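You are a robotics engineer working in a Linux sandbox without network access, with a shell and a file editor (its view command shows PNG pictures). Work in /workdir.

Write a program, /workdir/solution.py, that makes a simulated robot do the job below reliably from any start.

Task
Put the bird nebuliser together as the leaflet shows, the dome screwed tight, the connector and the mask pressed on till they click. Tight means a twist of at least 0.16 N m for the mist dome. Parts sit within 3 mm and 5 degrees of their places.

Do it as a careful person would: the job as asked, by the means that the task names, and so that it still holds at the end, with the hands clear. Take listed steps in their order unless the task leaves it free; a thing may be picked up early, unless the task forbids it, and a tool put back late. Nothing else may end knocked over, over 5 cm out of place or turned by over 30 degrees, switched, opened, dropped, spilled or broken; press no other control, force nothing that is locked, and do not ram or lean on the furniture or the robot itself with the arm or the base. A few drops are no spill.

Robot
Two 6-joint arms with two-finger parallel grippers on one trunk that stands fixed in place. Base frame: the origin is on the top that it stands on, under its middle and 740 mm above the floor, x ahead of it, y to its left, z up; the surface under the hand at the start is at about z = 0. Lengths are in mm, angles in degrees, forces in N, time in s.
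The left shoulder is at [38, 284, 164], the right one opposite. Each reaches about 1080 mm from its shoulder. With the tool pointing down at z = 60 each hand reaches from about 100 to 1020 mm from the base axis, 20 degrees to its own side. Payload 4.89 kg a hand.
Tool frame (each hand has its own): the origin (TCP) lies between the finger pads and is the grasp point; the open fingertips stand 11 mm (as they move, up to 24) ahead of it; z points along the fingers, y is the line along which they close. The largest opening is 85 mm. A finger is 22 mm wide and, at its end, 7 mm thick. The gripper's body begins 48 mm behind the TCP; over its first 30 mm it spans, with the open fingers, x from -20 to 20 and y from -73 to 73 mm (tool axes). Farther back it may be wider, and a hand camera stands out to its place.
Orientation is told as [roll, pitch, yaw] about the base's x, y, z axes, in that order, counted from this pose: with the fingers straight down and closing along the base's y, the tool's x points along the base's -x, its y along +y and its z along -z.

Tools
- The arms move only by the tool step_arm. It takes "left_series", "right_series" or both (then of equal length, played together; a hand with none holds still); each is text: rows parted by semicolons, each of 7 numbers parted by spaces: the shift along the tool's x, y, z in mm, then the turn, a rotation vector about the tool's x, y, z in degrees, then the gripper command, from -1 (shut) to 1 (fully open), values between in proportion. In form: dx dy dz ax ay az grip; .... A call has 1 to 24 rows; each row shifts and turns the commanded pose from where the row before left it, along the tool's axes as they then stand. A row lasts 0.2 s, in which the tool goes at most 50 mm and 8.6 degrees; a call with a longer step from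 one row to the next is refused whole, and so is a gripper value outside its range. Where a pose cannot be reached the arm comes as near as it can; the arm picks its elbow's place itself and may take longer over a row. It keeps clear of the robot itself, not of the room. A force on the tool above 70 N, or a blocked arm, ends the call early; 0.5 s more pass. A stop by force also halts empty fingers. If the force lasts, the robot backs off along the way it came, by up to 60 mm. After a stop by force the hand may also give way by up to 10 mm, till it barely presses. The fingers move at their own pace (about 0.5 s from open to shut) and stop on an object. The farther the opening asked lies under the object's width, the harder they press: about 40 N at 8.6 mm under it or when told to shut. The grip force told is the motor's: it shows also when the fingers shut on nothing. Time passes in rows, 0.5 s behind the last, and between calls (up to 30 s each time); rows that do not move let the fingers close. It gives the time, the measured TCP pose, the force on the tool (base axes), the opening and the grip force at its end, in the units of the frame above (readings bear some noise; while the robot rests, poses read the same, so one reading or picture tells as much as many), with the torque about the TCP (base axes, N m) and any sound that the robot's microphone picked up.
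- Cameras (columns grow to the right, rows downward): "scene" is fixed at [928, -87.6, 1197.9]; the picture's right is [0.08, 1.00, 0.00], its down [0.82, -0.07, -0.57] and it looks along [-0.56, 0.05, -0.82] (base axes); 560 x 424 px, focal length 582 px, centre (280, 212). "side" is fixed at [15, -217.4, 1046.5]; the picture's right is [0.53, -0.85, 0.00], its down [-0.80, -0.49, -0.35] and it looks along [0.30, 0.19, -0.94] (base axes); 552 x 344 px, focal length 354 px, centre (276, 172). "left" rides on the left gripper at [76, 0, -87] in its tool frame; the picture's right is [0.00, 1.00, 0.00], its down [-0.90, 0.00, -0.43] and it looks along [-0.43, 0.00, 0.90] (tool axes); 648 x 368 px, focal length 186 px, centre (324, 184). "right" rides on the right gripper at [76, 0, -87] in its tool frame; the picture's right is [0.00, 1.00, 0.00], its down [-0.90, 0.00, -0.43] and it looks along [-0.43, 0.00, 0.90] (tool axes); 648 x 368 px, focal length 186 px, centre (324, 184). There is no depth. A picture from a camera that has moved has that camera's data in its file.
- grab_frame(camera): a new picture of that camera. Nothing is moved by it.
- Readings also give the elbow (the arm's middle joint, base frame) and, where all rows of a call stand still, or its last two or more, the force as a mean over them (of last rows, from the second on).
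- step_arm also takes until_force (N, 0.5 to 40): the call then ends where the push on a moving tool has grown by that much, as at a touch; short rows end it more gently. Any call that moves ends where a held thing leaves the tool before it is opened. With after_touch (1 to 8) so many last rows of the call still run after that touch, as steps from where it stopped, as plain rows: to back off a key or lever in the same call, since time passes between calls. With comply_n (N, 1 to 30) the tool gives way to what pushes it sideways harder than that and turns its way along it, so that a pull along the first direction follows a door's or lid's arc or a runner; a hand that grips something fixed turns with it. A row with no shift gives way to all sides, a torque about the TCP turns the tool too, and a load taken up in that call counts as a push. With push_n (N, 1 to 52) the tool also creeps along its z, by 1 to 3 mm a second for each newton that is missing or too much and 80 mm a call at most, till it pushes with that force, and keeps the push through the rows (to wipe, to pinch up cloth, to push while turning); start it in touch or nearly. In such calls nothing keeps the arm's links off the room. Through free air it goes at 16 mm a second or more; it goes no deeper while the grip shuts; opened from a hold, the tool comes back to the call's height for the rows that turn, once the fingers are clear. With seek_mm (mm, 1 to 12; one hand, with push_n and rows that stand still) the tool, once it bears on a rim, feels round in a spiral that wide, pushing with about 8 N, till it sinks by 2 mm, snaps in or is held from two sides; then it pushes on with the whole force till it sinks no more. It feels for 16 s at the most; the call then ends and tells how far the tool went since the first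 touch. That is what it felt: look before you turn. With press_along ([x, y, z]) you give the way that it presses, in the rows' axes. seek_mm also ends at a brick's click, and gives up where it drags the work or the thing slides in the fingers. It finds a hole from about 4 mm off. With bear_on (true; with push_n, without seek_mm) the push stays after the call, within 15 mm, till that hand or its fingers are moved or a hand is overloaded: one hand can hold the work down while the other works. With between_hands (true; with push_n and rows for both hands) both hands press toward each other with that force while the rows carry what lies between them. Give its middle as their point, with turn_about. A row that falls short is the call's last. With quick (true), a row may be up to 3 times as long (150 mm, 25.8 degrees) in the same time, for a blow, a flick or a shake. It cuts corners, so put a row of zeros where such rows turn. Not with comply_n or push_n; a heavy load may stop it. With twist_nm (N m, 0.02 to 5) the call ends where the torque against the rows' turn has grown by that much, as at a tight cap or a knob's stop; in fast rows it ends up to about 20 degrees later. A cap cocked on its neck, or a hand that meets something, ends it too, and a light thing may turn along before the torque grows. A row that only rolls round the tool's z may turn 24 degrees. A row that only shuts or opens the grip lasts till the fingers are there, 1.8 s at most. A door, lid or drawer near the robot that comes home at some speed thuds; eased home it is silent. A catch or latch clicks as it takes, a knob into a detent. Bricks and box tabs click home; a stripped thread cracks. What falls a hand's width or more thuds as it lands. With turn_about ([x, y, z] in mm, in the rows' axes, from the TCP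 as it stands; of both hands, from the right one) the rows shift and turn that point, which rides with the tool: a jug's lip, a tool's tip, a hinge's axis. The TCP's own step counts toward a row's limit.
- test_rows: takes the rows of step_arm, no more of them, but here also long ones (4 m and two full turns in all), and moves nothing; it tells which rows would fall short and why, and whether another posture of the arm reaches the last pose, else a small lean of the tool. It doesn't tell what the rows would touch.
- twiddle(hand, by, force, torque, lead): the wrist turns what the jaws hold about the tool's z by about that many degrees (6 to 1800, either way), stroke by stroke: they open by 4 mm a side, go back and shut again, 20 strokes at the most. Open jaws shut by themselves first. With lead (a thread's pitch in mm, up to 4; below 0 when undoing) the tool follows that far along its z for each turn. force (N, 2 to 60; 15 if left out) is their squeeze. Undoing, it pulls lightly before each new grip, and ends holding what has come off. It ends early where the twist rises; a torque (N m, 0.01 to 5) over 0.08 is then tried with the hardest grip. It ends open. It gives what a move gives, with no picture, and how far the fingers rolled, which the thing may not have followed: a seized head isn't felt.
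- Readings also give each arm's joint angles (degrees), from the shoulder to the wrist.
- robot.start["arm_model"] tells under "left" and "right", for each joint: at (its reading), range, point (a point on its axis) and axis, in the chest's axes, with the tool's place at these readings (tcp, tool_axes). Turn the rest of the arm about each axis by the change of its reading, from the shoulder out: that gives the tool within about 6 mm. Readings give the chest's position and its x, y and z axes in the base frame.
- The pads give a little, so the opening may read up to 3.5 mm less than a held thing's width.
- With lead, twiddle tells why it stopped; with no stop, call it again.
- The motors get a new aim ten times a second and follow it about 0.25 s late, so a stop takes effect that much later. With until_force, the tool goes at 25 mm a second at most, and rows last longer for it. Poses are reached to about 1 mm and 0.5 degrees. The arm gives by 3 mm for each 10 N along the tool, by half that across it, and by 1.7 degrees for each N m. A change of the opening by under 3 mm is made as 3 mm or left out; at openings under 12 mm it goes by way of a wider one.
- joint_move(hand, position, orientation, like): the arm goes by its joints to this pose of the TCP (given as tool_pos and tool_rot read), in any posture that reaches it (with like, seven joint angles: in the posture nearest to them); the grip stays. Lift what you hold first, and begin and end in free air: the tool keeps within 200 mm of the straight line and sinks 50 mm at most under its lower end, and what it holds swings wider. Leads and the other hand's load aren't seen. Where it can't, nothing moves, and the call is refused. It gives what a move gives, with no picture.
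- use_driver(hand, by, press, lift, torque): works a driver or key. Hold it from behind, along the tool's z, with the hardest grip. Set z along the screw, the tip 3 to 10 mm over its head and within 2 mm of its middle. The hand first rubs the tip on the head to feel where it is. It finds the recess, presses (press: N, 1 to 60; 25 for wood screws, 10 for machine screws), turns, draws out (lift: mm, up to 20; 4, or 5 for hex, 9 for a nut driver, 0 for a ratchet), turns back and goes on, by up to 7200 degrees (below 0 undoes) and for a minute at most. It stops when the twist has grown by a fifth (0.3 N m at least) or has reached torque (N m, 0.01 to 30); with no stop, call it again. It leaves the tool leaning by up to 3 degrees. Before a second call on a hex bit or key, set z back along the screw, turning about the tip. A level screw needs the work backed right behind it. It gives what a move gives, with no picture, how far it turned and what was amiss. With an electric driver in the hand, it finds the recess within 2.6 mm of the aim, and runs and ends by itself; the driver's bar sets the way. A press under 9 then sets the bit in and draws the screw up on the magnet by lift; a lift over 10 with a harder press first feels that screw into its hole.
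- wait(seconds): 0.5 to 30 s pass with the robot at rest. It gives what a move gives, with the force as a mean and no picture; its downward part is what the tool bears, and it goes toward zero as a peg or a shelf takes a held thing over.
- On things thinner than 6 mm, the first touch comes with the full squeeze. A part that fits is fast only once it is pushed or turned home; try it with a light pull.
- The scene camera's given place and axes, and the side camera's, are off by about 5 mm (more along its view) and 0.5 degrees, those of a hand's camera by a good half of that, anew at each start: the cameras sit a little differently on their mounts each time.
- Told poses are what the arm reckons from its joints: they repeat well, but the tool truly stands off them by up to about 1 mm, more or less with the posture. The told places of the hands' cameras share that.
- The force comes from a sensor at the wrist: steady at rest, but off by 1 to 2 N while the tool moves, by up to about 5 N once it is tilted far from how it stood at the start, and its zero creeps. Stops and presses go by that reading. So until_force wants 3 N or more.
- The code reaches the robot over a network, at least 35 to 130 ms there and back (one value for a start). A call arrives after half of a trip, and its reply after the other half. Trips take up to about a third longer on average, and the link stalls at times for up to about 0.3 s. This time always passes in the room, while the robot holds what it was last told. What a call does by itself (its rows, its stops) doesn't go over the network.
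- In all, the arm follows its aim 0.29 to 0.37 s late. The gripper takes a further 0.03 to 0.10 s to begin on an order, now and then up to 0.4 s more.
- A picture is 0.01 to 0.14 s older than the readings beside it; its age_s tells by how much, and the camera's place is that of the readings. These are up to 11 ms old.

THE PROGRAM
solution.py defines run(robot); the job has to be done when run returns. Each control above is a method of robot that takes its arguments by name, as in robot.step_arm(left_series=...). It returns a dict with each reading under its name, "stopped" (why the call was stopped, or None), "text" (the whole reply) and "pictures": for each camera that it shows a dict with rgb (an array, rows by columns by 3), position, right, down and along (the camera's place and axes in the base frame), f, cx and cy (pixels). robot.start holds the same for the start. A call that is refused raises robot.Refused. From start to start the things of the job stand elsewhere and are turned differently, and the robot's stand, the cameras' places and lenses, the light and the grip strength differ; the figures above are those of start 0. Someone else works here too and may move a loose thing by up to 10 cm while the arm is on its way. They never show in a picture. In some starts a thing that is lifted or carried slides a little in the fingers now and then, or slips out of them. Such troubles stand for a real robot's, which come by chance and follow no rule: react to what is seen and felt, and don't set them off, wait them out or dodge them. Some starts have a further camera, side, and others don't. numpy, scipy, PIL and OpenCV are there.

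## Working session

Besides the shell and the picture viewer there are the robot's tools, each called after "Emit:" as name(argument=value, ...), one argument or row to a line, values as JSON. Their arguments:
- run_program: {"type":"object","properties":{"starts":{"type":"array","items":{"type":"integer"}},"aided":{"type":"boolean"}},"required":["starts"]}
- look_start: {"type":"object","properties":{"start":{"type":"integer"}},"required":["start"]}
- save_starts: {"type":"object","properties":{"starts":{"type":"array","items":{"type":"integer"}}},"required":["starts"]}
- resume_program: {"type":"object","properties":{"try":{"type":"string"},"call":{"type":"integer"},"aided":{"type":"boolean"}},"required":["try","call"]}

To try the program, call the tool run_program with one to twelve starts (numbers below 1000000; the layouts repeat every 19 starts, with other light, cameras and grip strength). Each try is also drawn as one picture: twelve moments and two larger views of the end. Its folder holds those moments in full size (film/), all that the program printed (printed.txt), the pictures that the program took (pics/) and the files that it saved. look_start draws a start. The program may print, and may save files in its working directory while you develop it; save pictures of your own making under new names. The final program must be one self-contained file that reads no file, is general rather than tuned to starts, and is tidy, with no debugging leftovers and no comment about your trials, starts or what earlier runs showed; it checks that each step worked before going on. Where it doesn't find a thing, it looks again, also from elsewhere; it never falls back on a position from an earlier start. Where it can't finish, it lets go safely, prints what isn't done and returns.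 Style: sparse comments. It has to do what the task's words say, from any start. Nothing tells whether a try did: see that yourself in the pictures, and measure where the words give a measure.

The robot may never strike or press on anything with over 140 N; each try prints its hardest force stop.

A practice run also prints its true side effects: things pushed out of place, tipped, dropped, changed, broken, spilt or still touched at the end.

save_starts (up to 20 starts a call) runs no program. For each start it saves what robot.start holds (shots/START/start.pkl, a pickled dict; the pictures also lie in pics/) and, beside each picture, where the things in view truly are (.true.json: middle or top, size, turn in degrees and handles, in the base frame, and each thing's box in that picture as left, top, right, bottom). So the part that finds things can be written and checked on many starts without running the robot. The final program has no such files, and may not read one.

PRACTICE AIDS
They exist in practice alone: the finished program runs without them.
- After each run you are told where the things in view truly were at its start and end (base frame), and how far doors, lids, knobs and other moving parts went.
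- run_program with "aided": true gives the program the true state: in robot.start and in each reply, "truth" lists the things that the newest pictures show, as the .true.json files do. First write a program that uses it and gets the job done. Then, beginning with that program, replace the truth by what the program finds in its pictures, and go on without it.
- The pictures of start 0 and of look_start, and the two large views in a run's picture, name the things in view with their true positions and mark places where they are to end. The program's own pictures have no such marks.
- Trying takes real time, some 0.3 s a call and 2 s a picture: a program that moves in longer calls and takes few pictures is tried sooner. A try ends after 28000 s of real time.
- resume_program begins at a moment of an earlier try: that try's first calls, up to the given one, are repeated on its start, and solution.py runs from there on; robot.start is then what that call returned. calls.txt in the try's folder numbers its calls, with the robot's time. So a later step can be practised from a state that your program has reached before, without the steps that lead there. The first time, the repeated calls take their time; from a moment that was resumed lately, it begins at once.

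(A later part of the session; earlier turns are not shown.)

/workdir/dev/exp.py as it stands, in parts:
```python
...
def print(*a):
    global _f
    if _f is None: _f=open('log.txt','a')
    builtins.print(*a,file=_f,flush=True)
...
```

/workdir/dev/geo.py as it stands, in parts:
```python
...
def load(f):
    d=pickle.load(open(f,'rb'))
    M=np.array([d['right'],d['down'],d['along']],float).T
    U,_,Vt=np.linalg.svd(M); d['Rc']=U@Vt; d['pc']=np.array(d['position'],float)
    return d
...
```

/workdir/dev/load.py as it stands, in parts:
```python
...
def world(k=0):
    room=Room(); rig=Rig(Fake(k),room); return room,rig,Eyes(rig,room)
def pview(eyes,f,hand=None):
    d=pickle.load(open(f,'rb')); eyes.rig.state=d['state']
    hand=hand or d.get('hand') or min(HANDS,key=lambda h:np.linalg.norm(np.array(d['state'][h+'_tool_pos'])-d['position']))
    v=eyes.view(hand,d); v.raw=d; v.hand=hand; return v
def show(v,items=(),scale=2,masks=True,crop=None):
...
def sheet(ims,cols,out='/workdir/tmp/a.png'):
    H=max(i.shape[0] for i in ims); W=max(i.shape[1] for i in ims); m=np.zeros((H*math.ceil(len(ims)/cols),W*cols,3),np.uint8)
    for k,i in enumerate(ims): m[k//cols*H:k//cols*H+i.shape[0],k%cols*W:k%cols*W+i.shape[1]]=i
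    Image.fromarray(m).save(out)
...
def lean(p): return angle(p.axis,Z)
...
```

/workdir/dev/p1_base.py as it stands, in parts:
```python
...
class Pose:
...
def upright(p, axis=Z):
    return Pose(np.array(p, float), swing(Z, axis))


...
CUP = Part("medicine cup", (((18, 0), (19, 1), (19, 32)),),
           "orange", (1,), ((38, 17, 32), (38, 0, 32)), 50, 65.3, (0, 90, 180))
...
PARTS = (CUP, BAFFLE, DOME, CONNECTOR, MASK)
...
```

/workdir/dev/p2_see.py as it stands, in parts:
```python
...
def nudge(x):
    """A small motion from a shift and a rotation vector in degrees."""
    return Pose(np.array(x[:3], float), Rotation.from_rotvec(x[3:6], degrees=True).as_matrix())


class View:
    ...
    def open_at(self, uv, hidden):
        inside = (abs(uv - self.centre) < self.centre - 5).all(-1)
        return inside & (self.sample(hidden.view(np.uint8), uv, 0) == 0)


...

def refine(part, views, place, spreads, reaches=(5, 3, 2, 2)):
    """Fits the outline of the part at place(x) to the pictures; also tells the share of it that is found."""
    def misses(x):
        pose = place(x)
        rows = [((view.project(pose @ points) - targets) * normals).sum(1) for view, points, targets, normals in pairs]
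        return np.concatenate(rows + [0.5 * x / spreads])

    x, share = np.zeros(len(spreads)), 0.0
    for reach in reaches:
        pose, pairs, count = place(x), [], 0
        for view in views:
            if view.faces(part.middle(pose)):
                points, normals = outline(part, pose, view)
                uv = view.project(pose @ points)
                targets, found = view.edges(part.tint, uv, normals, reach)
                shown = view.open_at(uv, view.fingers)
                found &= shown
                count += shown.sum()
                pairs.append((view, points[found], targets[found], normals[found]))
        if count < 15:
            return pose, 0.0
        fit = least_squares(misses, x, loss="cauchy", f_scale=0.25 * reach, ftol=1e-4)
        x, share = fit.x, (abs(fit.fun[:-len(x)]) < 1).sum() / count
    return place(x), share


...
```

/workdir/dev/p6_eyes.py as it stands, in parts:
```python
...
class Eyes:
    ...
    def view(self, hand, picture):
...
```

```bash
cd /workdir/dev; cat p6_eyes.py p7_job.py
```

```text
# ---------------------------------------------------------------- looking

BALL = unit(corners((-1, -1, -1), (1, 1, 1)).tolist() + [s * e for e in np.eye(3) for s in (1, -1)])
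STATIONS = ((380, 200, 380, -15), (290, 200, 400, 10), (400, 470, 380, 0), (520, 300, 420, -5), (230, 170, 330, 25))


class Eyes:
    """Takes the hands' pictures and keeps the room up to date with them."""

    def __init__(self, rig, room):
        self.rig, self.room = rig, room
        self.lens = {hand: rig.pose(hand).inv() @ camera_pose(rig.state["pictures"][hand]) for hand in HANDS}
        self.mount = {hand: ORIGIN for hand in HANDS}
        self.grey = {hand: None for hand in HANDS}

    def view(self, hand, picture):
        rig, room = self.rig, self.room
        tool = camera_pose(picture) @ self.lens[hand].inv()
        boxes = [((-20, -38, -104), (20, 38, -57))] + hand_boxes(rig.opening(hand))[4:]
        body = [corners((-52, -52, 0), (52, 52, 85)), corners((-112, -33, 80), (79, 33, 106)),
                np.concatenate([end + 26 * BALL for end in ([0, 0, 100], [-225, 0, 1100])]),
                rig.pose(OTHER[hand]) @ corners((-55, -75, -130), (100, 75, 25))]
        for side in HANDS:
            links = rig.arms[side].chain(rig.joints(side))[2][:5 if side == hand else 8]
            body += [np.concatenate([a + 1.2 * r * BALL, b + 1.2 * r * BALL]) for a, b, r in links]
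        if room.leaflet:
            body.append(room.leaflet @ np.array([(x, y, z) for x, z in ((-3, 0), (150, 272), (198, 0))
                                                 for y in (-214, 214)]))
        scenery = [pose @ part.points() for part, pose in room.fitted.items()]
        if room.unit:
            scenery += [room.unit @ corners(*CASE), room.unit @ np.concatenate([26 * RING + h * Z for h in (50, 66)])]
        view = View(picture, self.mount[hand], [tool @ corners(*box) for box in boxes], body, scenery, self.grey[hand])
        view.tool, self.grey[hand] = tool, view.grey
        return view

    def look(self, hand):
        self.rig.call("wait", seconds=0.5)
        return self.view(hand, self.rig.robot.grab_frame(camera=hand)["pictures"][hand])

    def overlook(self):
        """Pairs of pictures from high above the table, from one station after another."""
        for x, y, z, pitch in STATIONS:
            hands = sorted(HANDS, key=lambda hand: SIDE[hand] * self.rig.pose(hand).p[1])
            yield [self.look(hand) for hand in hands
                   if self.rig.travel(hand, pointing_down([x, SIDE[hand] * y, z], 0, pitch))]

    def viewpoints(self, hand, target, distance, pitches, earlier, part):
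        """Tool poses that show the target ahead of the fingers, unlike the earlier ones; the best first."""
        arm, lens, start = self.rig.arms[hand], self.lens[hand], self.rig.joints(hand)
        solids, points = self.rig.rest_of_robot(hand) + self.room.solids(part), hand_points(85)
        ray, found = lens.R @ unit([0, -0.24, 1]), []
        for yaw, pitch, far in itertools.product(range(0, 360, 30), pitches, (1, 1.3, 1.7)):
            R = pointing_down(Z, yaw, pitch).R
            tool = Pose(target - R @ (far * distance * ray + lens.p), R)
            q = arm.joints(tool)
            if q is None or (tool @ points)[:, 2].min() < 85 or clearance(arm, q, points, solids + self.room.solids()) < 22:
                continue
            sight = np.linspace(tool @ lens.p, target + 18 * RING[::9], 30)[:-2]
            clear = np.min([solid(sight).min(0) for solid in solids], axis=0) > 0
            turns = [np.degrees(Rotation.from_matrix(R.T @ other.R).magnitude()) for other in earlier]
            found.append((6 * clear.mean() + min(turns + [75]) / 15 - 4 * far - pitches.index(pitch) / 2
                          - abs(q - start).max() / 80 - abs(q[5]) / 120, tool))
        return [tool for _, tool in sorted(found, key=lambda option: -option[0])]

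    def inspect(self, hand, target, distance, pitches, part=None, views=()):
        """One more close picture of the target, from a new side."""
        self.rig.park(OTHER[hand])
        if self.rig.asked[hand] < 85:
            self.rig.set_fingers(hand, 85)
        for tool in self.viewpoints(hand, target, distance, pitches, [view.tool for view in views], part)[:8]:
            if self.rig.travel(hand, tool):
                return self.look(hand)
        raise Trouble(f"the {hand} hand finds no place to look from")

    def review(self, views, sure):
        """Notes where the pictures show loose parts, and tells which ones they show."""
        seen = []
        for part in PARTS:
            if part not in self.room.fitted:
                dome = self.room.fitted.get(DOME) or self.room.loose.get(DOME)
                for view in views if part is CONNECTOR and dome else ():
                    view.collar = view.cover([dome @ np.concatenate([32 * RING + h * Z for h in (-3, 19)])])
                score, pose = identify(part, views, self.room.unit)
                if score > sure:
                    self.room.loose[part] = pose
                    seen.append(part)
        return seen

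    def find_furniture(self):
        views = []
        for pair in self.overlook():
            views += pair
            if len(views) > 2:
                self.room.leaflet, self.room.unit = find_leaflet(views), find_compressor(views)
                if self.room.leaflet and self.room.unit:
                    return
        raise Trouble("the compressor or the leaflet is not to be seen")

    def find_neck(self, hand):
        """Calibrates the hand's camera on the deck, and tells where this arm has the compressor."""
        views = []
        for pitches in [(0, 15, -15), (0, 15, -15), (-25, 30, 0), (30, -25, 0)] * 2:
            views.append(self.inspect(hand, self.room.unit @ [0, 28, DECK], 160, pitches, views=views[-3:]))
            if len(views) >= 4:
                mount, compressor, share = calibrate(views, ORIGIN, self.room.unit)
                if share > 0.8:
                    self.mount[hand], self.room.unit = mount, compressor
                    return compressor.p
        raise Trouble(f"the {hand} camera does not make out the compressor")

    def search(self):
        """Looks over the whole table until every part is accounted for."""
        views = []
        for pair in self.overlook():
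            views += pair
            if len(views) > 2:
                self.review(views[-4:], 0.55)
                if all(part in self.room.loose or part in self.room.fitted for part in PARTS):
                    return

    def locate(self, part):
        """The loose part's pose, from close by."""
        for _ in range(4):
            if part not in self.room.loose:
                self.search()
            if part not in self.room.loose:
                break
            target, views = part.middle(self.room.loose[part]), []
            hand = min(HANDS, key=lambda h: np.linalg.norm(self.rig.pose(h).p - target) / 4 - SIDE[h] * target[1])
            for _ in range(2):
                views.append(self.inspect(hand, target, 190, (-22, 40, 10), part, views))
            del self.room.loose[part]
            if part in self.review(views, 0.7) and np.linalg.norm(part.middle(self.room.loose[part]) - target) < 50:
                return self.room.loose[part]
        raise Trouble(f"the {part.name} is not to be seen")

# ---------------------------------------------------------------- the job

@dataclass
class Hold:
    hand: str
    part: Part
    pose: Pose      # of the part, in the tool's frame
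    width: float


class Job:
    def __init__(self, robot):
        self.room = Room()
        self.rig = Rig(robot, self.room)
        self.eyes = Eyes(self.rig, self.room)
        self.planner = Planner(self.rig, self.room)
        self.neck = {}
        self.hold = None
        self.done = []

    def prepare(self):
        for hand in HANDS:
            at = self.rig.pose(hand)
            self.rig.slide(hand, at.shifted(max(390 - at.p[2], 0) * Z), step=45)
        self.eyes.find_furniture()
        for hand in HANDS:
            self.neck[hand] = self.eyes.find_neck(hand)
        self.eyes.search()

    def keep(self, hold):
        self.hold = hold
        self.rig.load[hold.hand] = hold.pose @ hold.part.points()

    def level(self):
        """How high the bottom of the held part is."""
        return (self.rig.pose(self.hold.hand) @ self.hold.pose).p[2] - self.neck[self.hold.hand][2]

    def gripping(self):
        return -5 < self.rig.opening(self.hold.hand) - self.hold.width < 3

    def reach_for(self, part, pose):
        """Brings a hand to just short of a grip on the part."""
        rig = self.rig
        for move in itertools.chain(self.planner.direct(part, pose)[:8], self.planner.staged(part, pose)):
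            rig.park(OTHER[move.hand])
            rig.asked[move.hand] = min(move.width + SLACK, 85)
            if (rig.travel(move.hand, move.grasp.shifted(-BACK_OFF * move.grasp.axis))
                    and rig.in_reach(move.hand, [move.grasp, move.grasp.shifted(BACK_OFF * Z)])):
                return move
        raise Trouble(f"no hand can get at the {part.name}")

    def follow(self, part, hand, grasp, limit):
        """Looks at the part once more, and moves the grip with it if it is still about there."""
        before = self.room.loose[part]
        view = self.eyes.look(hand)
        score, pose = settle(part, before, [view])
        shift = np.linalg.norm(part.middle(pose) - part.middle(before))
        if score < 0.6 or shift > limit or angle(pose.axis, before.axis) > 15:
            self.eyes.review([view], 0.7)
            raise Trouble(f"the {part.name} is not where it was")
        self.room.loose[part] = pose
        turn = swing(before.axis, pose.axis)
        return grasp.turned(turn, before.p).shifted(pose.p - before.p)

    def take(self, part):
        rig = self.rig
        move = self.reach_for(part, self.eyes.locate(part))
        hand = move.hand
        try:
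            grasp = self.follow(part, hand, move.grasp, 8)
            rig.slide(hand, grasp.shifted(-45 * grasp.axis))
            if rig.slide(hand, grasp, step=5, until_force=6):
                raise Trouble(f"the fingers met something on their way to the {part.name}")
            grasp = self.follow(part, hand, grasp, 4)
            if np.linalg.norm(grasp.p - rig.pose(hand).p) > 1.5:
                rig.slide(hand, grasp)
        except Trouble:
            self.back_off(hand)
            raise
        rig.set_fingers(hand, 0)
        held = rig.pose(hand).inv() @ self.room.loose[part]
        # The pads centre the part between them and square it up.
        middle = part.middle(held)
        held = held.turned(swing(held.axis, held.axis * [1, 0, 1]), middle).shifted(-middle[1] * Y)
        self.keep(Hold(hand, part, held, move.width))
        if not self.gripping():
            self.let_go()
            raise Trouble(f"the fingers missed the {part.name}")
        del self.room.loose[part]
        self.check(rig.slide(hand, rig.pose(hand).shifted(BACK_OFF * Z), step=15))
        return move

    def check(self, stop=None):
        if stop or not self.gripping():
            raise Trouble(f"the {self.hold.part.name} is not carried as planned ({stop})")

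    def carry(self, goal):
        if not self.rig.travel(self.hold.hand, goal):
            raise Trouble(f"no clear way with the {self.hold.part.name}")
        self.check()

    def look_at_hold(self):
        """Measures where the part now sits in the fingers, and tells how far its bottom has moved."""
        hold, view = self.hold, self.eyes.look(self.hold.hand)
        self.check()
        pose, share = in_hand(hold.part, hold.pose, view)
        if share < 0.5:
            raise Trouble(f"the {hold.part.name} is not to be made out in the fingers")
        self.keep(replace(hold, pose=pose))
        return np.linalg.norm(pose.p - hold.pose.p)

    def back_off(self, hand):
        at = self.rig.pose(hand)
        self.rig.slide(hand, at.shifted(-BACK_OFF * at.axis), step=12)

    def let_go(self):
        hand = self.hold.hand
        self.rig.set_fingers(hand, max(self.hold.width, self.rig.opening(hand)) + SLACK)
        self.hold, self.rig.load[hand] = None, np.zeros((0, 3))
        self.back_off(hand)

    def set_down(self, release=None):
        """Puts the held part on a free spot of the table."""
        rig, hold = self.rig, self.hold
        spots = self.planner.free_spots(hold.part, rig.pose(hold.hand).p)
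        releases = (self.planner.landing(hold.hand, hold.part, hold.pose, hold.width, spot)[1] for spot in spots)
        for release in itertools.chain([release], releases):
            if release and rig.travel(hold.hand, release.shifted(35 * Z)):
                self.check()
                rig.slide(hold.hand, release.shifted(-4 * Z), step=4, until_force=5)
                self.room.loose[hold.part] = rig.pose(hold.hand) @ hold.pose
                return self.let_go()
        raise Trouble(f"no place to put the {hold.part.name} down")

    def over_seat(self, tool, level):
        """This tool pose, changed just so much that the held part stands on the neck's axis at the level."""
        part = tool @ self.hold.pose
        return tool.turned(swing(part.axis, Z), part.p).shifted(self.neck[self.hold.hand] + level * Z - part.p)

    def line_up(self, release):
        rig, hand, part = self.rig, self.hold.hand, self.hold.part
        hover = self.room.top() + 16
        for _ in range(4):
            self.carry(self.over_seat(release, hover))
            moved = self.look_at_hold()
            release = self.over_seat(release, part.seat)
            if moved < 3:
                self.check(rig.slide(hand, self.over_seat(release, hover - 8), step=8))
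                return release
            if self.planner.room_at(hand, release, self.hold.width, self.planner.around_seat(hand, part)) < -1:
                break
        raise Trouble(f"the {part.name} has shifted in the fingers")

    def press(self, force, **options):
        hand = self.hold.hand
        down = (self.rig.pose(hand).R.T @ -Z).tolist()
        self.rig.hold_still(hand, 3, push_n=force, press_along=down, **options)
        self.rig.aim[hand] = self.rig.pose(hand)

    def insert(self, release):
        """Lowers the held part into or onto what takes it, feeling for the way in, and lets it go."""
        rig, hand, part = self.rig, self.hold.hand, self.hold.part
        inside = part.mouth + 1.5 if part is DOME else part.seat + 4
        for _ in range(3):
            release = self.line_up(release)
            rig.slide(hand, release.shifted(-3 * Z), step=3, until_force=5)
            self.check()
            if self.level() > inside:
                self.press(12, seek_mm=4)
                self.check()
            if self.level() <= inside:
                self.room.fitted[part] = upright(self.room.unit.p + self.level() * Z)
                return self.let_go()
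            self.check(rig.slide(hand, rig.pose(hand).shifted((self.room.top() + 16 - self.level()) * Z), step=8))
        raise Trouble(f"the {part.name} does not go in")

    def from_above(self, hand, level, width, turns=(0,)):
        """Brings the hand, pointing down, to just over this level on the neck's axis."""
        self.rig.park(OTHER[hand])
        solids, found = self.rig.rest_of_robot(hand) + replace(self.room, fitted={}).solids(), []
        for yaw in range(0, 360, 30):
            tools = [pointing_down(self.neck[hand] + level * Z, yaw + turn) for turn in turns]
            gap = min(self.planner.room_at(hand, tool, width, solids) for tool in tools)
            if gap > 3:
                found.append((max(self.planner.strain(hand, tool) for tool in tools) - min(gap, 15), yaw, tools[0]))
        for _, _, tool in sorted(found)[:4]:
            if self.rig.travel(hand, tool.shifted(max(self.room.top() + 45 - level, 20) * Z)):
                return tool
        raise Trouble("no way to come at the neck from above")

    def screw(self, hand):
        rig = self.rig
        rig.asked[hand] = 75
        tool = self.from_above(hand, self.room.fitted[DOME].p[2] + 37, 59, (0, -45, -90))
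        if rig.slide(hand, tool, step=5, until_force=8):
            self.back_off(hand)
            raise Trouble("the fingers met the dome")
        tight = 0
        for _ in range(6):
            reply = rig.call("twiddle", hand=hand, by=1260, force=20, torque=0.35, lead=3)
            rig.aim[hand], rig.asked[hand] = rig.pose(hand), 75
            tight = tight + 1 if "torque asked" in str(reply["stopped"]) else 0
            if tight == 2:
                break
            rig.slide(hand, tool.shifted((rig.pose(hand).p[2] - tool.p[2]) * Z))
        self.back_off(hand)
        self.room.fitted[DOME] = upright(self.room.unit.p + DOME.seat * Z)
        if tight < 2:
            raise Trouble("the dome does not come tight")

    def click_home(self, hand, part, clicks):
        """Presses on the part's top with the fingertips, harder each time, until it has clicked."""
        rig = self.rig
        opening = rig.asked[hand] = 32 if part is MASK else 0
        tool = self.from_above(hand, part.seat + part.length + tip_reach(opening), opening)
        rig.slide(hand, tool.shifted(12 * Z))
        rig.slide(hand, tool.shifted(-3 * Z), step=2, until_force=6)
        for force in (14, 22, 30, 38, 45, 52, 52):
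            if rig.clicks > clicks:
                break
            rig.hold_still(hand, 3, push_n=force)
        rig.aim[hand] = rig.pose(hand)
        rig.asked[hand] = opening
        self.back_off(hand)
        if rig.clicks == clicks:
            raise Trouble(f"the {part.name} does not click")
        self.room.fitted[part] = upright(self.room.unit.p + part.seat * Z)

    def sits(self, hand, part, view, level):
        """Whether the picture shows the part upright on the neck's axis at about this level."""
        seat = upright(self.neck[hand] + level * Z)
        pose, share = refine(part, [view], lambda x: seat @ nudge([*x, 0]), np.array([0.7, 0.7, 4, 3, 3]))
        return share > 0.45 and np.linalg.norm(pose.p - seat.p) < 2.5 and angle(pose.axis, Z) < 4

    def mount(self, part):
        move = self.take(part)
        hand, clicks = move.hand, self.rig.clicks
        if not move.seats:
            self.set_down(move.release)
            return False
        self.insert(move.release)
        if part is DOME:
            self.screw(hand)
        elif part in (CONNECTOR, MASK):
            self.click_home(hand, part, clicks)
        view = self.eyes.look(hand) if part in (CUP, BAFFLE) else \
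            self.eyes.inspect(hand, part.middle(self.room.fitted[part]), 170, (-30, -15, 45))
        if not self.sits(hand, part, view, part.seat):
            del self.room.fitted[part]
            raise Trouble(f"the {part.name} does not sit right")
        return True

    def recover(self):
        if self.hold and self.gripping():
            self.set_down()
        elif self.hold:
            self.let_go()

    def assemble(self):
        self.prepare()
        for part in PARTS:
            for _ in range(12):
                try:
                    self.recover()
                    if self.mount(part):
                        self.done.append(part)
                        print(f"The {part.name} is in place.")
                        break
                except Trouble as trouble:
                    print(f"Trying again: {trouble}.")
            else:
                raise Trouble(f"the {part.name} could not be fitted")


def run(robot):
    job = Job(robot)
    try:
        job.assemble()
    except Trouble as trouble:
        print(f"Stopped: {trouble}.")
        print("Not done:", ", ".join(part.name for part in PARTS if part not in job.done))
    for step in (job.recover, lambda: job.rig.park("left"), lambda: job.rig.park("right")):
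        try:
            step()
        except Trouble as trouble:
            print(f"Not done: {trouble}.")
```

```bash
cd /workdir/dev; cat spy.py build.py load.py last.sh; ls /workdir/runs
```

```text
"""Development harness: logs calls, saves pictures with state and truth, logs fits."""
import pickle,time,builtins,math,numpy as np
np.set_printoptions(precision=2,suppress=True,linewidth=250)
F=None; T0=time.time()
def log(*a):
    global F
    if F is None: F=open('log.txt','a')
    builtins.print(*a,file=F,flush=True)
def short(t):
    if not t: return ''
    return 'UF' if 'changed by as much as was asked' in t else t[:200]
class Spy:
    def __init__(s,robot,G):
        s.r=robot; s.start=robot.start; s.Refused=robot.Refused; s.n=0; s.pic=0; s.state=robot.start; s.G=G; s.job=None; s.truth={}; s.lastpic=None
    def __getattr__(s,name):
        f=getattr(s.r,name)
        def call(**k):
            s.n+=1
            try: r=f(**k)
            except s.Refused as e: log('#%d REFUSED'%s.n,name,e); raise
            if name=='grab_frame':
                cam=k['camera']; d=dict(r['pictures'][cam]); d['state']={a:b for a,b in s.state.items() if a not in('pictures','text')}; d['truth']=r.get('truth'); d['hand']=cam
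                j=s.job; P=lambda p:None if p is None else (p.p,p.R)
                if j: d['job']=dict(unit=P(j.room.unit),leaflet=P(j.room.leaflet),loose={a.name:P(b) for a,b in j.room.loose.items()},fitted={a.name:P(b) for a,b in j.room.fitted.items()},mount={h:P(m) for h,m in j.eyes.mount.items()},lens={h:P(m) for h,m in j.eyes.lens.items()},grey=dict(j.eyes.grey),neck=dict(j.neck),hold=j.hold and (j.hold.part.name,P(j.hold.pose),j.hold.width))
                s.pic+=1; pickle.dump(d,open('v%03d.pkl'%s.pic,'wb')); s.truth={t['name']:t for t in r.get('truth') or []}
                log('#%d pic v%03d %s'%(s.n,s.pic,cam))
            elif name=='test_rows':
                if 'every row is in reach' not in r['text']: log('#%d test_rows'%s.n,r['text'][:260].replace('\n',' '))
            else:
                s.state=r
                extra={a:r[a] for a in r if not a.startswith(('left_','right_','chest','stopped')) and 'joints allow' not in a and a not in('time','text','pictures','truth')}
                if name!='wait' or extra or r.get('stopped'):
                    h=k.get('hand') or ('left' if 'left_series' in k else 'right')
                    o={a:b for a,b in k.items() if not a.endswith('series') and a not in('hand','press_along')}
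                    log('#%d t%.0f'%(s.n,r['time']),name[:4],h[0],o or '',r[h+'_tool_pos'],r[h+'_tool_rot'],'F',r.get(h+'_mean force',r[h+'_ft_force']),'w',r[h+'_grip_width'],r[h+'_gripper_force'],short(r['stopped']),extra or '')
            return r
        return call
def instrument(G,robot):
    spy=Spy(robot,G); angle=G['angle']; Z=G['Z']
    def P(part,p): return 'None' if p is None else '%s lean %.1f dir %.0f'%(part.middle(p),angle(p.axis,Z),math.degrees(math.atan2(p.axis[1],p.axis[0])))
    def tr(part):
        t=spy.truth.get(part.name); return ' TRUE %s tilt %s yaw %s z %s'%(t['centre'],t['tilt'],t['yaw'],t['foot_top_z']) if t else ''
    def wrap(owner,name,after):
        f=owner[name] if isinstance(owner,dict) else getattr(owner,name)
        def g(*a,**k):
            t=time.time(); r=f(*a,**k); m=after(r,*a,**k)
            if m: log('   ',name,m,'(%.1fs)'%(time.time()-t))
            return r
        owner.__setitem__(name,g) if isinstance(owner,dict) else setattr(owner,name,g)
    J=G['Job']; R=G['Rotation']
    wrap(J,'__init__',lambda r,j,rb:setattr(spy,'job',j))
    wrap(G,'identify',lambda r,part,*a,**k:'%s %.2f %s%s'%(part.name[-6:],r[0],P(part,r[1]),tr(part)) if r[1] is not None or part.name in spy.truth else '')
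    wrap(G,'calibrate',lambda r,*a:'mount %s %s unit %s yaw %.2f share %.2f'%(r[0].p,R.from_matrix(r[0].R).as_rotvec(degrees=True),r[1].p,math.degrees(math.atan2(r[1].R[1,0],r[1].R[0,0])),r[2]))
    wrap(G,'best_place',lambda r,*a:'%s yaw %.1f score %.2f'%(r[0].p,math.degrees(math.atan2(r[0].R[1,0],r[0].R[0,0])),r[1]))
    wrap(G,'in_hand',lambda r,part,held,view,*a:'%s moved %s turn %.1f share %.2f -> %s%s'%(part.name[-6:],r[0].p-held.p,R.from_matrix(r[0].R@held.R.T).as_rotvec(degrees=True)[1],r[1],P(part,view.tool@r[0]),tr(part)))
    st=G['settle']; rf=G['refine']; last={}
    def settle(*a,**k): last['s']=st(*a,**k); return last['s']
    def refine(*a,**k): last['r']=rf(*a,**k); return last['r']
    G['settle']=settle; G['refine']=refine
    fo=J.follow
    def follow(j,part,*a):
        b=j.room.loose[part]; first=[]
        def settle1(*a,**k):
            r=st(*a,**k)
            if not first: first.append(1); log('    follow %s %.2f shift %s %s%s'%(part.name[-6:],r[0],part.middle(r[1])-part.middle(b),P(part,r[1]),tr(part)))
            return r
        G['settle']=settle1
        try: return fo(j,part,*a)
        finally: G['settle']=settle
    J.follow=follow
    wrap(J,'sits',lambda r,j,hand,part,*a,**k:'%s %s off %s lean %.1f share %.2f%s'%(part.name[-6:],r,last['r'][0].p-j.neck[hand]-part.seat*Z,angle(last['r'][0].axis,Z),last['r'][1],tr(part)))
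    wrap(J,'reach_for',lambda m,*a:'%s seats %s w %s score %.1f grasp %s %s release %s %s'%(m.hand,m.seats,m.width,m.score,m.grasp.p,m.grasp.axis,m.release.p,m.release.axis))
    wrap(J,'level',lambda r,*a:'%.1f'%r if last.get('l')!=round(r,1) and not last.__setitem__('l',round(r,1)) else '')
    wrap(G['Rig'],'travel',lambda r,rig,h,g:'' if r else 'NO WAY %s %s %s'%(h,g.p,g.axis))
    def pr(*a): builtins.print(*a); log('>>>',*a,'[%.0fs]'%(time.time()-T0))
    G['print']=pr
    return spy
import sys
src=''.join(open('/workdir/dev/%s.py'%f).read().rstrip('\n')+'\n\n' for f in ('p1_base','p3_arm','p2_see','p4_rig','p5_plan','p6_eyes','p7_job')).rstrip('\n')+'\n'
if 'final' not in sys.argv:
    src+='''

import sys; sys.path.insert(0,'/workdir/dev')
import spy as _spy
_run = run
def run(robot):
    robot = _spy.instrument(globals(), robot)
'''+(open(sys.argv[1]).read() if len(sys.argv)>1 else '    _run(robot)\n')
open('/workdir/solution.py','w').write(src)
compile(src,'solution.py','exec'); print(len(src.splitlines()),'lines')
import pickle,sys,time,glob,os
for f in ('p1_base','p3_arm','p2_see','p4_rig','p5_plan','p6_eyes','p7_job'): exec(compile(open('/workdir/dev/%s.py'%f).read(),'/workdir/dev/%s.py'%f,'exec'))
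from PIL import Image
class Fake:
    Refused=Exception
    def __init__(s,k=0): s.start=pickle.load(open('/workdir/shots/%d/start.pkl'%k,'rb'))
def world(k=0):
    room=Room(); rig=Rig(Fake(k),room); return room,rig,Eyes(rig,room)
def pview(eyes,f,hand=None):
    d=pickle.load(open(f,'rb')); eyes.rig.state=d['state']
    hand=hand or d.get('hand') or min(HANDS,key=lambda h:np.linalg.norm(np.array(d['state'][h+'_tool_pos'])-d['position']))
    v=eyes.view(hand,d); v.raw=d; v.hand=hand; return v
def show(v,items=(),scale=2,masks=True,crop=None):
    im=cv2.resize(v.raw['rgb'],None,fx=scale,fy=scale,interpolation=cv2.INTER_CUBIC)
    if masks:
        for m,c in ((v.hidden,(255,0,255)),(v.case,(0,255,255))):
            cs,_=cv2.findContours(cv2.resize(m.astype(np.uint8),None,fx=scale,fy=scale,interpolation=0),cv2.RETR_LIST,cv2.CHAIN_APPROX_NONE); cv2.drawContours(im,cs,-1,c,1)
    for part,pose in items:
        for u in v.project(pose@outline(part,pose,v)[0]):
            x,y=np.round((u+.5)*scale-.5).astype(int)
            if 0<=x<im.shape[1] and 0<=y<im.shape[0]: im[y,x]=(255,0,0) if part is not CUP else (0,0,255)
    if crop: im=im[crop[1]*scale:crop[3]*scale,crop[0]*scale:crop[2]*scale]
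    return im
def sheet(ims,cols,out='/workdir/tmp/a.png'):
    H=max(i.shape[0] for i in ims); W=max(i.shape[1] for i in ims); m=np.zeros((H*math.ceil(len(ims)/cols),W*cols,3),np.uint8)
    for k,i in enumerate(ims): m[k//cols*H:k//cols*H+i.shape[0],k%cols*W:k%cols*W+i.shape[1]]=i
    Image.fromarray(m).save(out)
def leaflet_truth(truth):
    t=[t for t in truth if t['name']=='leaflet' and t['centre'][0]<700][0]; R=spin(Z,t['yaw']+90); return Pose(np.array(t['centre'])*[1,1,0]-R@(96.5*X),R)
def yaw(p): return math.degrees(math.atan2(p.R[1,0],p.R[0,0]))
def lean(p): return angle(p.axis,Z)
def dirn(p): return math.degrees(math.atan2(p.axis[1],p.axis[0]))
np.set_printoptions(precision=2,suppress=True,linewidth=200)
#!/bin/bash
cut -c1-${2:-330} $(ls -d /workdir/runs/* | sort -V | tail -${1:-1} | head -1)/log.txt
002_start1
003_start0
004_start0
005_start0
006_start0
007_start0
008_start0
009_start0
010_start0
011_start0
012_start0
013_start0
014_start0
015_start0
016_start0
017_start0
017_start1
017_start2
017_start3
017_start4
017_start5
017_start6
017_start7
017_start8
017_start9
018_start10
018_start11
018_start12
018_start13
018_start14
018_start15
018_start16
018_start17
018_start18
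019_start1
```

```bash
cd /workdir; ls runs/019_start1 runs/019_start1/film | head -80; dev/last.sh 1 260 | grep -nE '>>>|sits|in_hand|follow|level|reach_for|NO WAY|test_rows|pic v' | head -70
```

```text
runs/019_start1:
calls.txt
film
film.png
log.txt
pics
printed.txt
solution.py
v001.pkl
v002.pkl
v003.pkl
v004.pkl
v005.pkl
v006.pkl
v007.pkl
v008.pkl
v009.pkl
v010.pkl
v011.pkl
v012.pkl
v013.pkl
v014.pkl
v015.pkl
v016.pkl
v017.pkl
v018.pkl
v019.pkl
v020.pkl
v021.pkl
v022.pkl
v023.pkl
v024.pkl
v025.pkl
v026.pkl
v027.pkl
v028.pkl
v029.pkl
v030.pkl
v031.pkl
v032.pkl
v033.pkl
v034.pkl
v035.pkl
v036.pkl
v037.pkl
v038.pkl
v039.pkl
v040.pkl
v041.pkl
v042.pkl
v043.pkl
v044.pkl
v045.pkl
v046.pkl
v047.pkl
v048.pkl
v049.pkl
v050.pkl
v051.pkl
v052.pkl
v053.pkl
v054.pkl
v055.pkl
v056.pkl
v057.pkl
v058.pkl
v059.pkl
v060.pkl
v061.pkl
v062.pkl
v063.pkl
v064.pkl
v065.pkl
v066.pkl
v067.pkl
v068.pkl
v069.pkl
v070.pkl
v071.pkl
v072.pkl
4:#6 pic v001 right
6:#10 pic v002 left
8:#14 pic v003 right
10:#18 pic v004 left
15:#24 pic v005 left
17:#28 pic v006 left
19:#32 pic v007 left
21:#36 pic v008 left
26:#43 pic v009 right
28:#47 pic v010 right
30:#51 pic v011 right
32:#55 pic v012 right
35:#59 pic v013 right
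37:#63 pic v014 left
39:#67 pic v015 left
41:#71 pic v016 right
49:#77 pic v017 left
51:#81 pic v018 left
60:    reach_for right seats True w 38 score 16.5 grasp [323.79 234.26  39.76] [ 0.  0. -1.] release [327.09  59.97  89.87] [ 0.  0. -1.] (15.2s)
61:#89 pic v019 right
62:    follow ne cup 0.97 shift [-1.36  0.26  0.  ] [322.44 234.53  16.  ] lean 0.0 dir 0 TRUE [324.0, 234.0, 16.0] tilt 0 yaw -136.0 z [0.0, 32.0]
65:#93 pic v020 right
66:    follow ne cup 0.95 shift [0.23 0.1  0.  ] [322.67 234.62  16.  ] lean 0.0 dir 0 TRUE [324.0, 234.0, 16.0] tilt 0 yaw -136.0 z [0.0, 32.0]
70:#99 pic v021 right
71:    in_hand ne cup moved [0.34 0.13 1.12] turn 1.1 share 1.00 -> [327.27  61.18  95.9 ] lean 0.9 dir 39 TRUE [328.0, 60.0, 97.0] tilt 0 yaw -142.0 z [81.0, 113.0] (0.0s)
74:    level 49.2 (0.0s)
77:#105 pic v022 right
78:    sits ne cup False off [ 3.16  4.64 -0.81] lean 11.5 share 0.93 TRUE [328.0, 60.0, 66.0] tilt 0 yaw -141.0 z [50.0, 82.0] (0.0s)
79:>>> Trying again: the medicine cup does not sit right. [131s]
81:#109 pic v023 right
83:#113 pic v024 left
85:#117 pic v025 left
87:#121 pic v026 right
95:#127 pic v027 left
97:#131 pic v028 left
105:    reach_for right seats True w 38 score 7.7 grasp [328.41  60.11  89.76] [ 0.  0. -1.] release [327.09  59.97  89.87] [ 0.  0. -1.] (12.4s)
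106:#138 pic v029 right
107:    follow ne cup 0.85 shift [-0.85  0.37  0.  ] [327.56  60.49  66.  ] lean 0.0 dir 0 TRUE [328.0, 60.0, 66.0] tilt 0 yaw -141.0 z [50.0, 82.0]
110:#142 pic v030 right
111:    follow ne cup 0.83 shift [-0.61 -0.39  0.  ] [326.96  60.09  66.  ] lean 0.0 dir 0 TRUE [328.0, 60.0, 66.0] tilt 0 yaw -141.0 z [50.0, 82.0]
115:#148 pic v031 right
116:    in_hand ne cup moved [-0.48 -0.02  0.82] turn 0.5 share 1.00 -> [327.59  60.52  96.41] lean 0.5 dir 28 TRUE [328.0, 60.0, 98.0] tilt 0 yaw -143.0 z [82.0, 114.0] (0.0s)
121:#154 pic v032 right
122:    sits ne cup False off [ 3.57  4.1  -1.09] lean 11.5 share 0.88 TRUE [328.0, 60.0, 66.0] tilt 0 yaw -143.0 z [50.0, 82.0] (0.0s)
123:>>> Trying again: the medicine cup does not sit right. [195s]
125:#158 pic v033 right
127:#162 pic v034 left
129:#166 pic v035 right
131:#170 pic v036 left
139:#176 pic v037 left
141:#180 pic v038 left
149:    reach_for right seats True w 38 score 7.9 grasp [327.74  60.09  89.76] [ 0.  0. -1.] release [327.09  59.97  89.87] [ 0.  0. -1.] (12.4s)
150:#187 pic v039 right
151:    follow ne cup 0.83 shift [-1.22  0.52  0.  ] [326.52  60.6   66.  ] lean 0.0 dir 0 TRUE [328.0, 60.0, 66.0] tilt 0 yaw -143.0 z [50.0, 82.0]
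154:#191 pic v040 right
155:    follow ne cup 0.83 shift [-0.11 -0.2   0.  ] [326.41  60.41  66.  ] lean 0.0 dir 0 TRUE [328.0, 60.0, 66.0] tilt 0 yaw -143.0 z [50.0, 82.0]
159:#197 pic v041 right
160:    in_hand ne cup moved [0.05 0.   0.56] turn 0.3 share 1.00 -> [327.1   60.68  96.76] lean 0.3 dir -34 TRUE [327.0, 60.0, 98.0] tilt 0 yaw -145.0 z [82.0, 114.0] (0.0s)
163:    level 49.1 (0.0s)
166:#203 pic v042 right
167:    sits ne cup False off [ 3.69  3.96 -0.98] lean 10.7 share 0.90 TRUE [329.0, 60.0, 66.0] tilt 0 yaw -145.0 z [50.0, 82.0] (0.0s)
168:>>> Trying again: the medicine cup does not sit right. [261s]
170:#207 pic v043 right
172:#211 pic v044 left
174:#215 pic v045 right
176:#219 pic v046 left
184:#225 pic v047 left
186:#229 pic v048 left
194:    reach_for right seats True w 38 score 7.6 grasp [328.81  59.96  89.76] [ 0.  0. -1.] release [327.09  59.97  89.87] [ 0.  0. -1.] (12.1s)
195:#236 pic v049 right
```

View /workdir/start0/pics/000_scene.png

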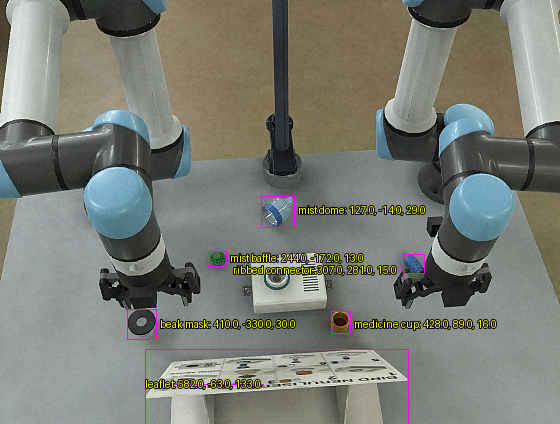

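```bash
cd /workdir/dev; python3 - <<'E'
s=open('load.py').read()
s=s.replace("""    v=eyes.view(hand,d); v.raw=d""","""    j=d.get('job')
    if j:
        P=lambda t:None if t is None else Pose(*t); N={p.name:p for p in PARTS}; room=eyes.room
        room.unit,room.leaflet=P(j['unit']),P(j['leaflet']); room.loose={N[a]:P(b) for a,b in j['loose'].items()}; room.fitted={N[a]:P(b) for a,b in j['fitted'].items()}
        eyes.mount={h:P(m) for h,m in j['mount'].items()}; eyes.lens={h:P(m) for h,m in j['lens'].items()}; eyes.grey=dict(j['grey'])
    v=eyes.view(hand,d); v.raw=d; v.neck=j and j['neck'].get(hand); v.hold=j and j['hold'] and (N[j['hold'][0]],P(j['hold'][1])); v.truth={t['name']:t for t in d.get('truth') or []}""")
open('load.py','w').write(s)
E
cat > /workdir/tmp/t.py <<'E'
exec(open('/workdir/dev/load.py').read())
room,rig,eyes=world(1)
ims=[]
for n in (21,22):
    v=pview(eyes,'/workdir/runs/019_start1/v%03d.pkl'%n)
    ims.append(show(v,[(CUP,upright(v.neck+50*Z))] if n==22 else [(CUP,v.tool@v.hold[1])],4,False,(220,60,430,300)))
sheet(ims,2)
E
python3 /workdir/tmp/t.py
```

```text
(no output)
```

View /workdir/tmp/a.png

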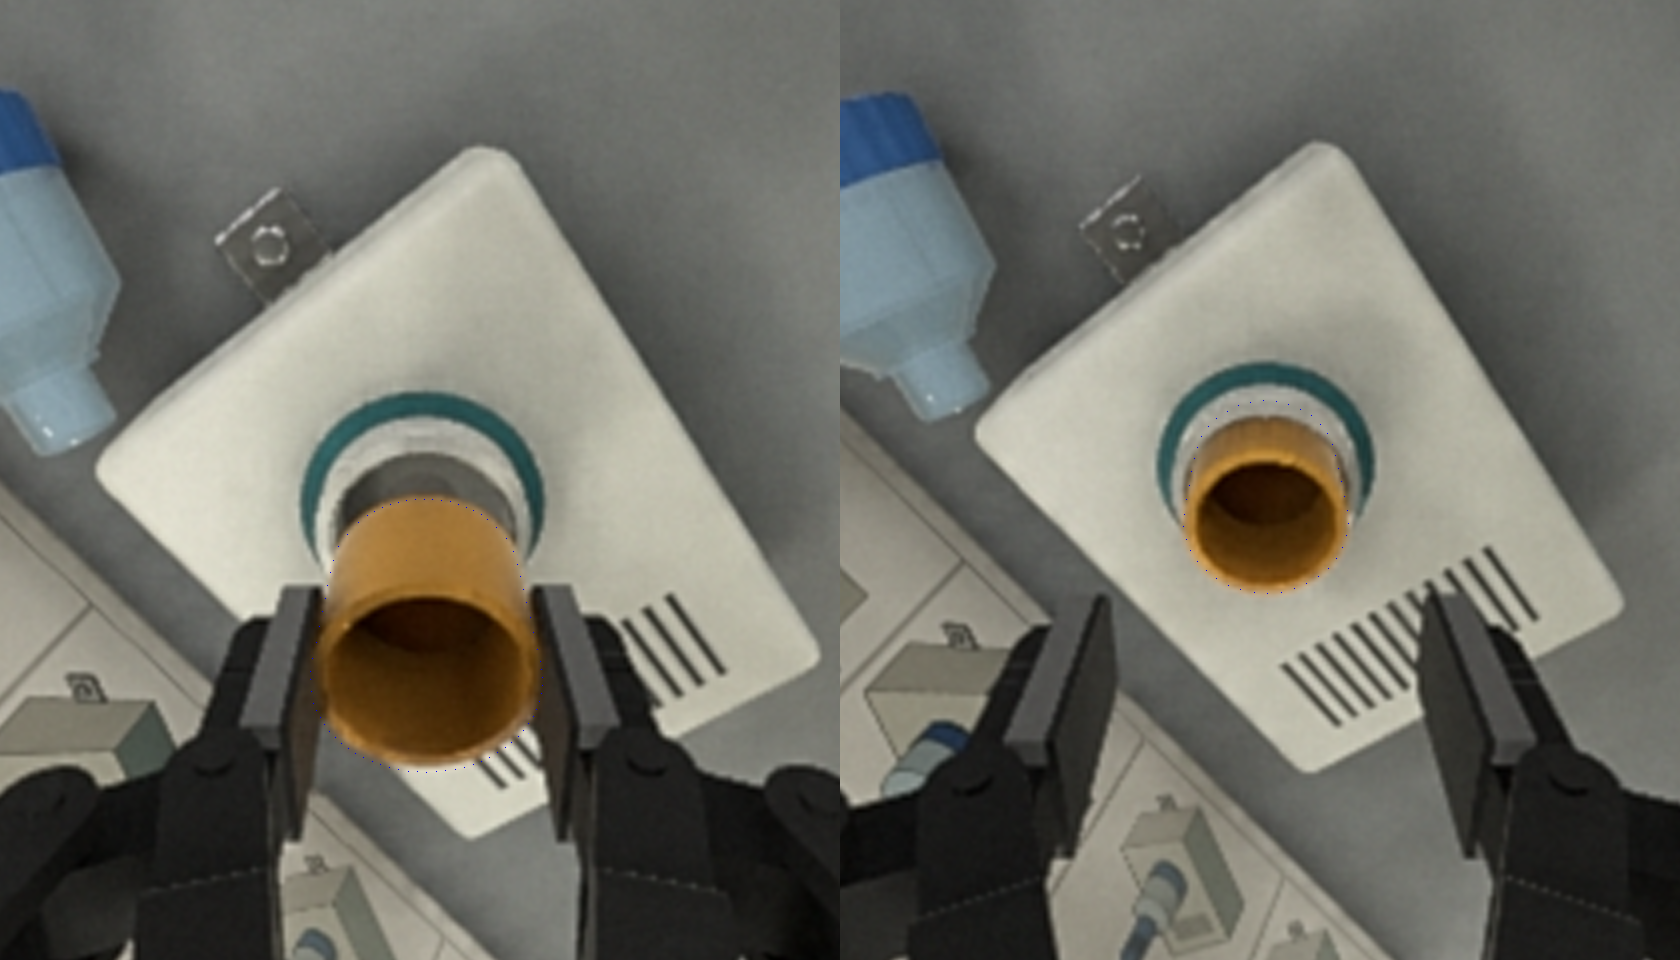

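```bash
cd /workdir/dev; python3 - <<'E'
s=open('p2_see.py').read()
s=s.replace("def refine(part, views, place, spreads, reaches=(5, 3, 2, 2)):","def refine(part, views, place, spreads, reaches=(5, 3, 2, 2), floor=-math.inf):")
s=s.replace("shown = view.open_at(uv, view.fingers)\n","shown = view.open_at(uv, view.fingers) & ((pose @ points)[:, 2] > floor)\n")
open('p2_see.py','w').write(s)
s=open('p7_job.py').read()
s=s.replace("""np.array([0.7, 0.7, 4, 3, 3]))""","""np.array([0.5, 0.5, 4, 2, 2]),
                             floor=part.mouth - 1)""")
s=s.replace("for _ in range(12):","for _ in range(5):")
open('p7_job.py','w').write(s)
E
cat > /workdir/tmp/t.py <<'E'
exec(open('/workdir/dev/load.py').read())
room,rig,eyes=world(1)
for n in (22,32,42,52):
    v=pview(eyes,'/workdir/runs/019_start1/v%03d.pkl'%n)
    part=CUP; seat=upright(v.neck+50*Z)
    pose, share = refine(part, [v], lambda x: seat @ nudge([*x, 0]), np.array([0.5, 0.5, 4, 2, 2]),floor=part.mouth-1)
    print(pose.p-seat.p,lean(pose),share)
E
python3 /workdir/tmp/t.py; python3 build.py
```

```text
[ 0.11  0.05 -0.33] 0.44520051608591066 1.0
[-0.05  0.11 -0.64] 0.7484283103441768 1.0
[ 0.14  0.05 -0.3 ] 0.4583569042538813 1.0
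[ 0.01  0.09 -0.61] 0.5326789503700108 1.0
1408 lines
```

Emit:
run_program(
  starts=[1],
  aided=true,
)

```text
start 1: the program ran to its end; ended at 389 s after 299 calls; force stops 0; side effects: none; picture: runs/020_start1/film.png
truly, at the start (base frame, mm): medicine cup middle [324.0, 234.0, 16.0], turned -136.0 degrees; mist baffle middle [230.0, -64.0, 13.0], turned 15.0 degrees; mist dome middle [384.0, -37.0, 29.0], turned 74.0 degrees; ribbed connector middle [194.0, 265.0, 15.0], turned -16.0 degrees; beak mask middle [263.0, -156.0, 30.0], turned 125.0 degrees; leaflet middle [541.0, 139.0, 133.0], turned -92.0 degrees
truly, at the end (base frame, mm): medicine cup middle [328.0, 60.0, 66.0], turned -154.0 degrees; mist baffle middle [328.0, 60.0, 88.0], turned 17.0 degrees; mist dome middle [384.0, -37.0, 29.0], turned 74.0 degrees; ribbed connector middle [194.0, 265.0, 15.0], turned -16.0 degrees; beak mask middle [263.0, -156.0, 30.0], turned 125.0 degrees
The medicine cup is in place.
Trying again: the mist baffle does not sit right.
Trying again: the mist baffle is not to be seen.
Trying again: the mist baffle is not to be seen.
Trying again: the mist baffle is not to be seen.
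Trying again: the mist baffle is not to be seen.
Stopped: the mist baffle could not be fitted.
Not done: mist baffle, mist dome, ribbed connector, beak mask
```

```bash
cd /workdir; dev/last.sh 1 260 | sed -n '76,125p'
```

```text
#103 t132 step r  [327.0, 59.8, 142.3] [0.1, -0.4, 40.5] F [0.1, -0.4, 0.4] w 54.4 0.1  
#105 pic v022 right
    sits ne cup True off [-0.07 -0.01 -0.88] lean 0.9 share 1.00 TRUE [327.0, 60.0, 66.0] tilt 0 yaw -154.0 z [50.0, 82.0] (0.0s)
>>> The medicine cup is in place. [136s]
#106 t135 step r  [327.0, 59.8, 142.3] [0.1, -0.4, 40.5] F [0.03, -0.42, 0.37] w 85.2 0.2  
#108 t137 step r  [227.7, -64.2, 118.8] [0.3, -22.1, 30.1] F [0.3, -0.4, 1.0] w 85.2 0.2  
#110 pic v023 right
#112 t142 step r  [230.8, -64.2, 118.6] [0.0, -22.0, 119.9] F [-0.4, 0.4, 0.3] w 85.2 0.0  
#114 pic v024 right
    identify baffle 1.00 [228.76 -63.92  12.5 ] lean 0.0 dir 0 TRUE [230.0, -64.0, 13.0] tilt 0 yaw 15.0 z [0.0, 25.0] (0.4s)
    identify t dome 0.74 [382.45 -36.22  29.  ] lean 90.0 dir 75 TRUE [384.0, -37.0, 29.0] tilt 90 yaw 74.0 z [0.0, 57.0] (3.1s)
    identify nector 0.77 [192.39 267.98  15.  ] lean 90.0 dir -14 TRUE [194.0, 265.0, 15.0] tilt 90 yaw -16.0 z [0.0, 30.0] (0.4s)
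    identify k mask 0.86 [ 262.38 -155.94   29.5 ] lean 0.0 dir 0 TRUE [263.0, -156.0, 30.0] tilt 0 yaw 125.0 z [0.0, 59.0] (0.6s)
#116 t153 step r  [228.7, -64.2, 91.6] [-0.3, 0.0, 44.8] F [0.1, -0.5, 0.6] w 33.6 0.1  
    reach_for right seats True w 17.5 score 17.5 grasp [228.76 -63.92  36.72] [ 0.  0. -1.] release [327.17  60.11 112.75] [ 0.  0. -1.] (9.7s)
#119 pic v025 right
    follow baffle 0.99 shift [-0.03  0.13  0.  ] [228.72 -63.79  12.5 ] lean 0.0 dir 0 TRUE [230.0, -64.0, 13.0] tilt 0 yaw 15.0 z [0.0, 25.0]
#120 t155 step r  [228.8, -64.2, 82.1] [-0.3, 0.0, 44.9] F [-0.2, -0.4, 1.0] w 33.6 0.0  
#121 t158 step r {'until_force': 6} [228.7, -64.2, 36.9] [-0.3, 0.1, 44.9] F [0.1, 0.2, 1.0] w 33.6 0.0  
#123 pic v026 right
    follow baffle 0.98 shift [ 0.2  -0.21  0.  ] [228.92 -64.    12.5 ] lean 0.0 dir 0 TRUE [230.0, -64.0, 13.0] tilt 0 yaw 15.0 z [0.0, 25.0]
#124 t160 step r  [228.7, -64.2, 37.2] [0.3, 0.1, 44.9] F [-0.01, -0.03, 1.16] w 17.6 46.8  
#125 t162 step r  [228.1, -63.9, 91.6] [0.3, 0.2, 44.9] F [0.0, 0.0, 0.1] w 17.6 47.0  
#127 t164 step r  [326.8, 60.2, 136.1] [0.1, 0.0, 45.9] F [-0.1, -0.1, 0.7] w 17.6 46.9  
#129 pic v027 right
    in_hand baffle moved [-0.38  0.08  0.72] turn -1.9 share 1.00 -> [327.17  61.14 110.6 ] lean 2.0 dir -132 TRUE [327.0, 60.0, 112.0] tilt 0 yaw 16.0 z [99.0, 125.0] (0.0s)
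#130 t166 step r  [327.2, 60.4, 128.8] [0.2, 1.8, 45.9] F [-0.2, -0.6, 0.5] w 17.6 46.7  
#131 t169 step r {'until_force': 5} [327.9, 60.7, 112.1] [0.2, 2.0, 45.9] F [-0.8, 0.5, 3.8] w 17.6 46.9  
    level 73.2 (0.0s)
#132 t170 step r  [327.7, 60.6, 110.1] [0.2, 2.1, 45.9] F [-0.21, -0.12, 1.47] w 34.0 0.0  
#133 t172 step r  [328.7, 61.4, 164.4] [0.2, 2.1, 45.9] F [-0.2, -0.3, 0.3] w 34.0 0.1  
#135 pic v028 right
    sits baffle False off [-0.2   1.03 -3.35] lean 0.7 share 1.00 TRUE [328.0, 60.0, 88.0] tilt 0 yaw 17.0 z [75.0, 100.0] (0.0s)
>>> Trying again: the mist baffle does not sit right. [181s]
#137 t175 step r  [379.7, -199.9, 380.1] [0.1, -15.0, 0.0] F [-0.1, -0.2, 0.6] w 34.0 0.0  
#139 pic v029 right
#141 t179 step l  [379.9, 199.9, 380.0] [0.2, -15.0, 0.0] F [-0.2, 0.0, 0.6] w 85.2 0.1  
#143 pic v030 left
#145 t182 step l  [290.0, 200.5, 400.4] [-0.2, 10.0, -0.2] F [0.0, 0.7, -0.3] w 85.2 0.1  
#147 pic v031 left
#149 t184 step r  [289.2, -199.3, 400.7] [-0.1, 9.6, -0.1] F [-0.2, -0.7, 0.4] w 34.0 0.0  
#151 pic v032 right
    identify baffle 0.00 None TRUE [328.0, 60.0, 88.0] tilt 0 yaw 17.0 z [75.0, 100.0] (0.2s)
    identify t dome 0.88 [381.83 -36.4   29.  ] lean 90.0 dir 75 TRUE [384.0, -37.0, 29.0] tilt 90 yaw 74.0 z [0.0, 57.0] (2.3s)
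    identify nector 0.89 [191.37 265.49  15.  ] lean 90.0 dir -16 TRUE [194.0, 265.0, 15.0] tilt 90 yaw -16.0 z [0.0, 30.0] (0.2s)
    identify k mask 0.92 [ 261.15 -155.95   29.5 ] lean 0.0 dir 0 TRUE [263.0, -156.0, 30.0] tilt 0 yaw 125.0 z [0.0, 59.0] (2.6s)
#153 t193 step r  [400.0, -469.3, 380.2] [0.2, 0.1, 0.1] F [0.2, -0.4, 0.8] w 34.0 0.0  
#155 pic v033 right
#157 t196 step l  [400.1, 469.8, 380.1] [-0.4, 0.2, 0.0] F [-0.5, 0.4, 0.2] w 85.2 0.0  
#159 pic v034 left
```

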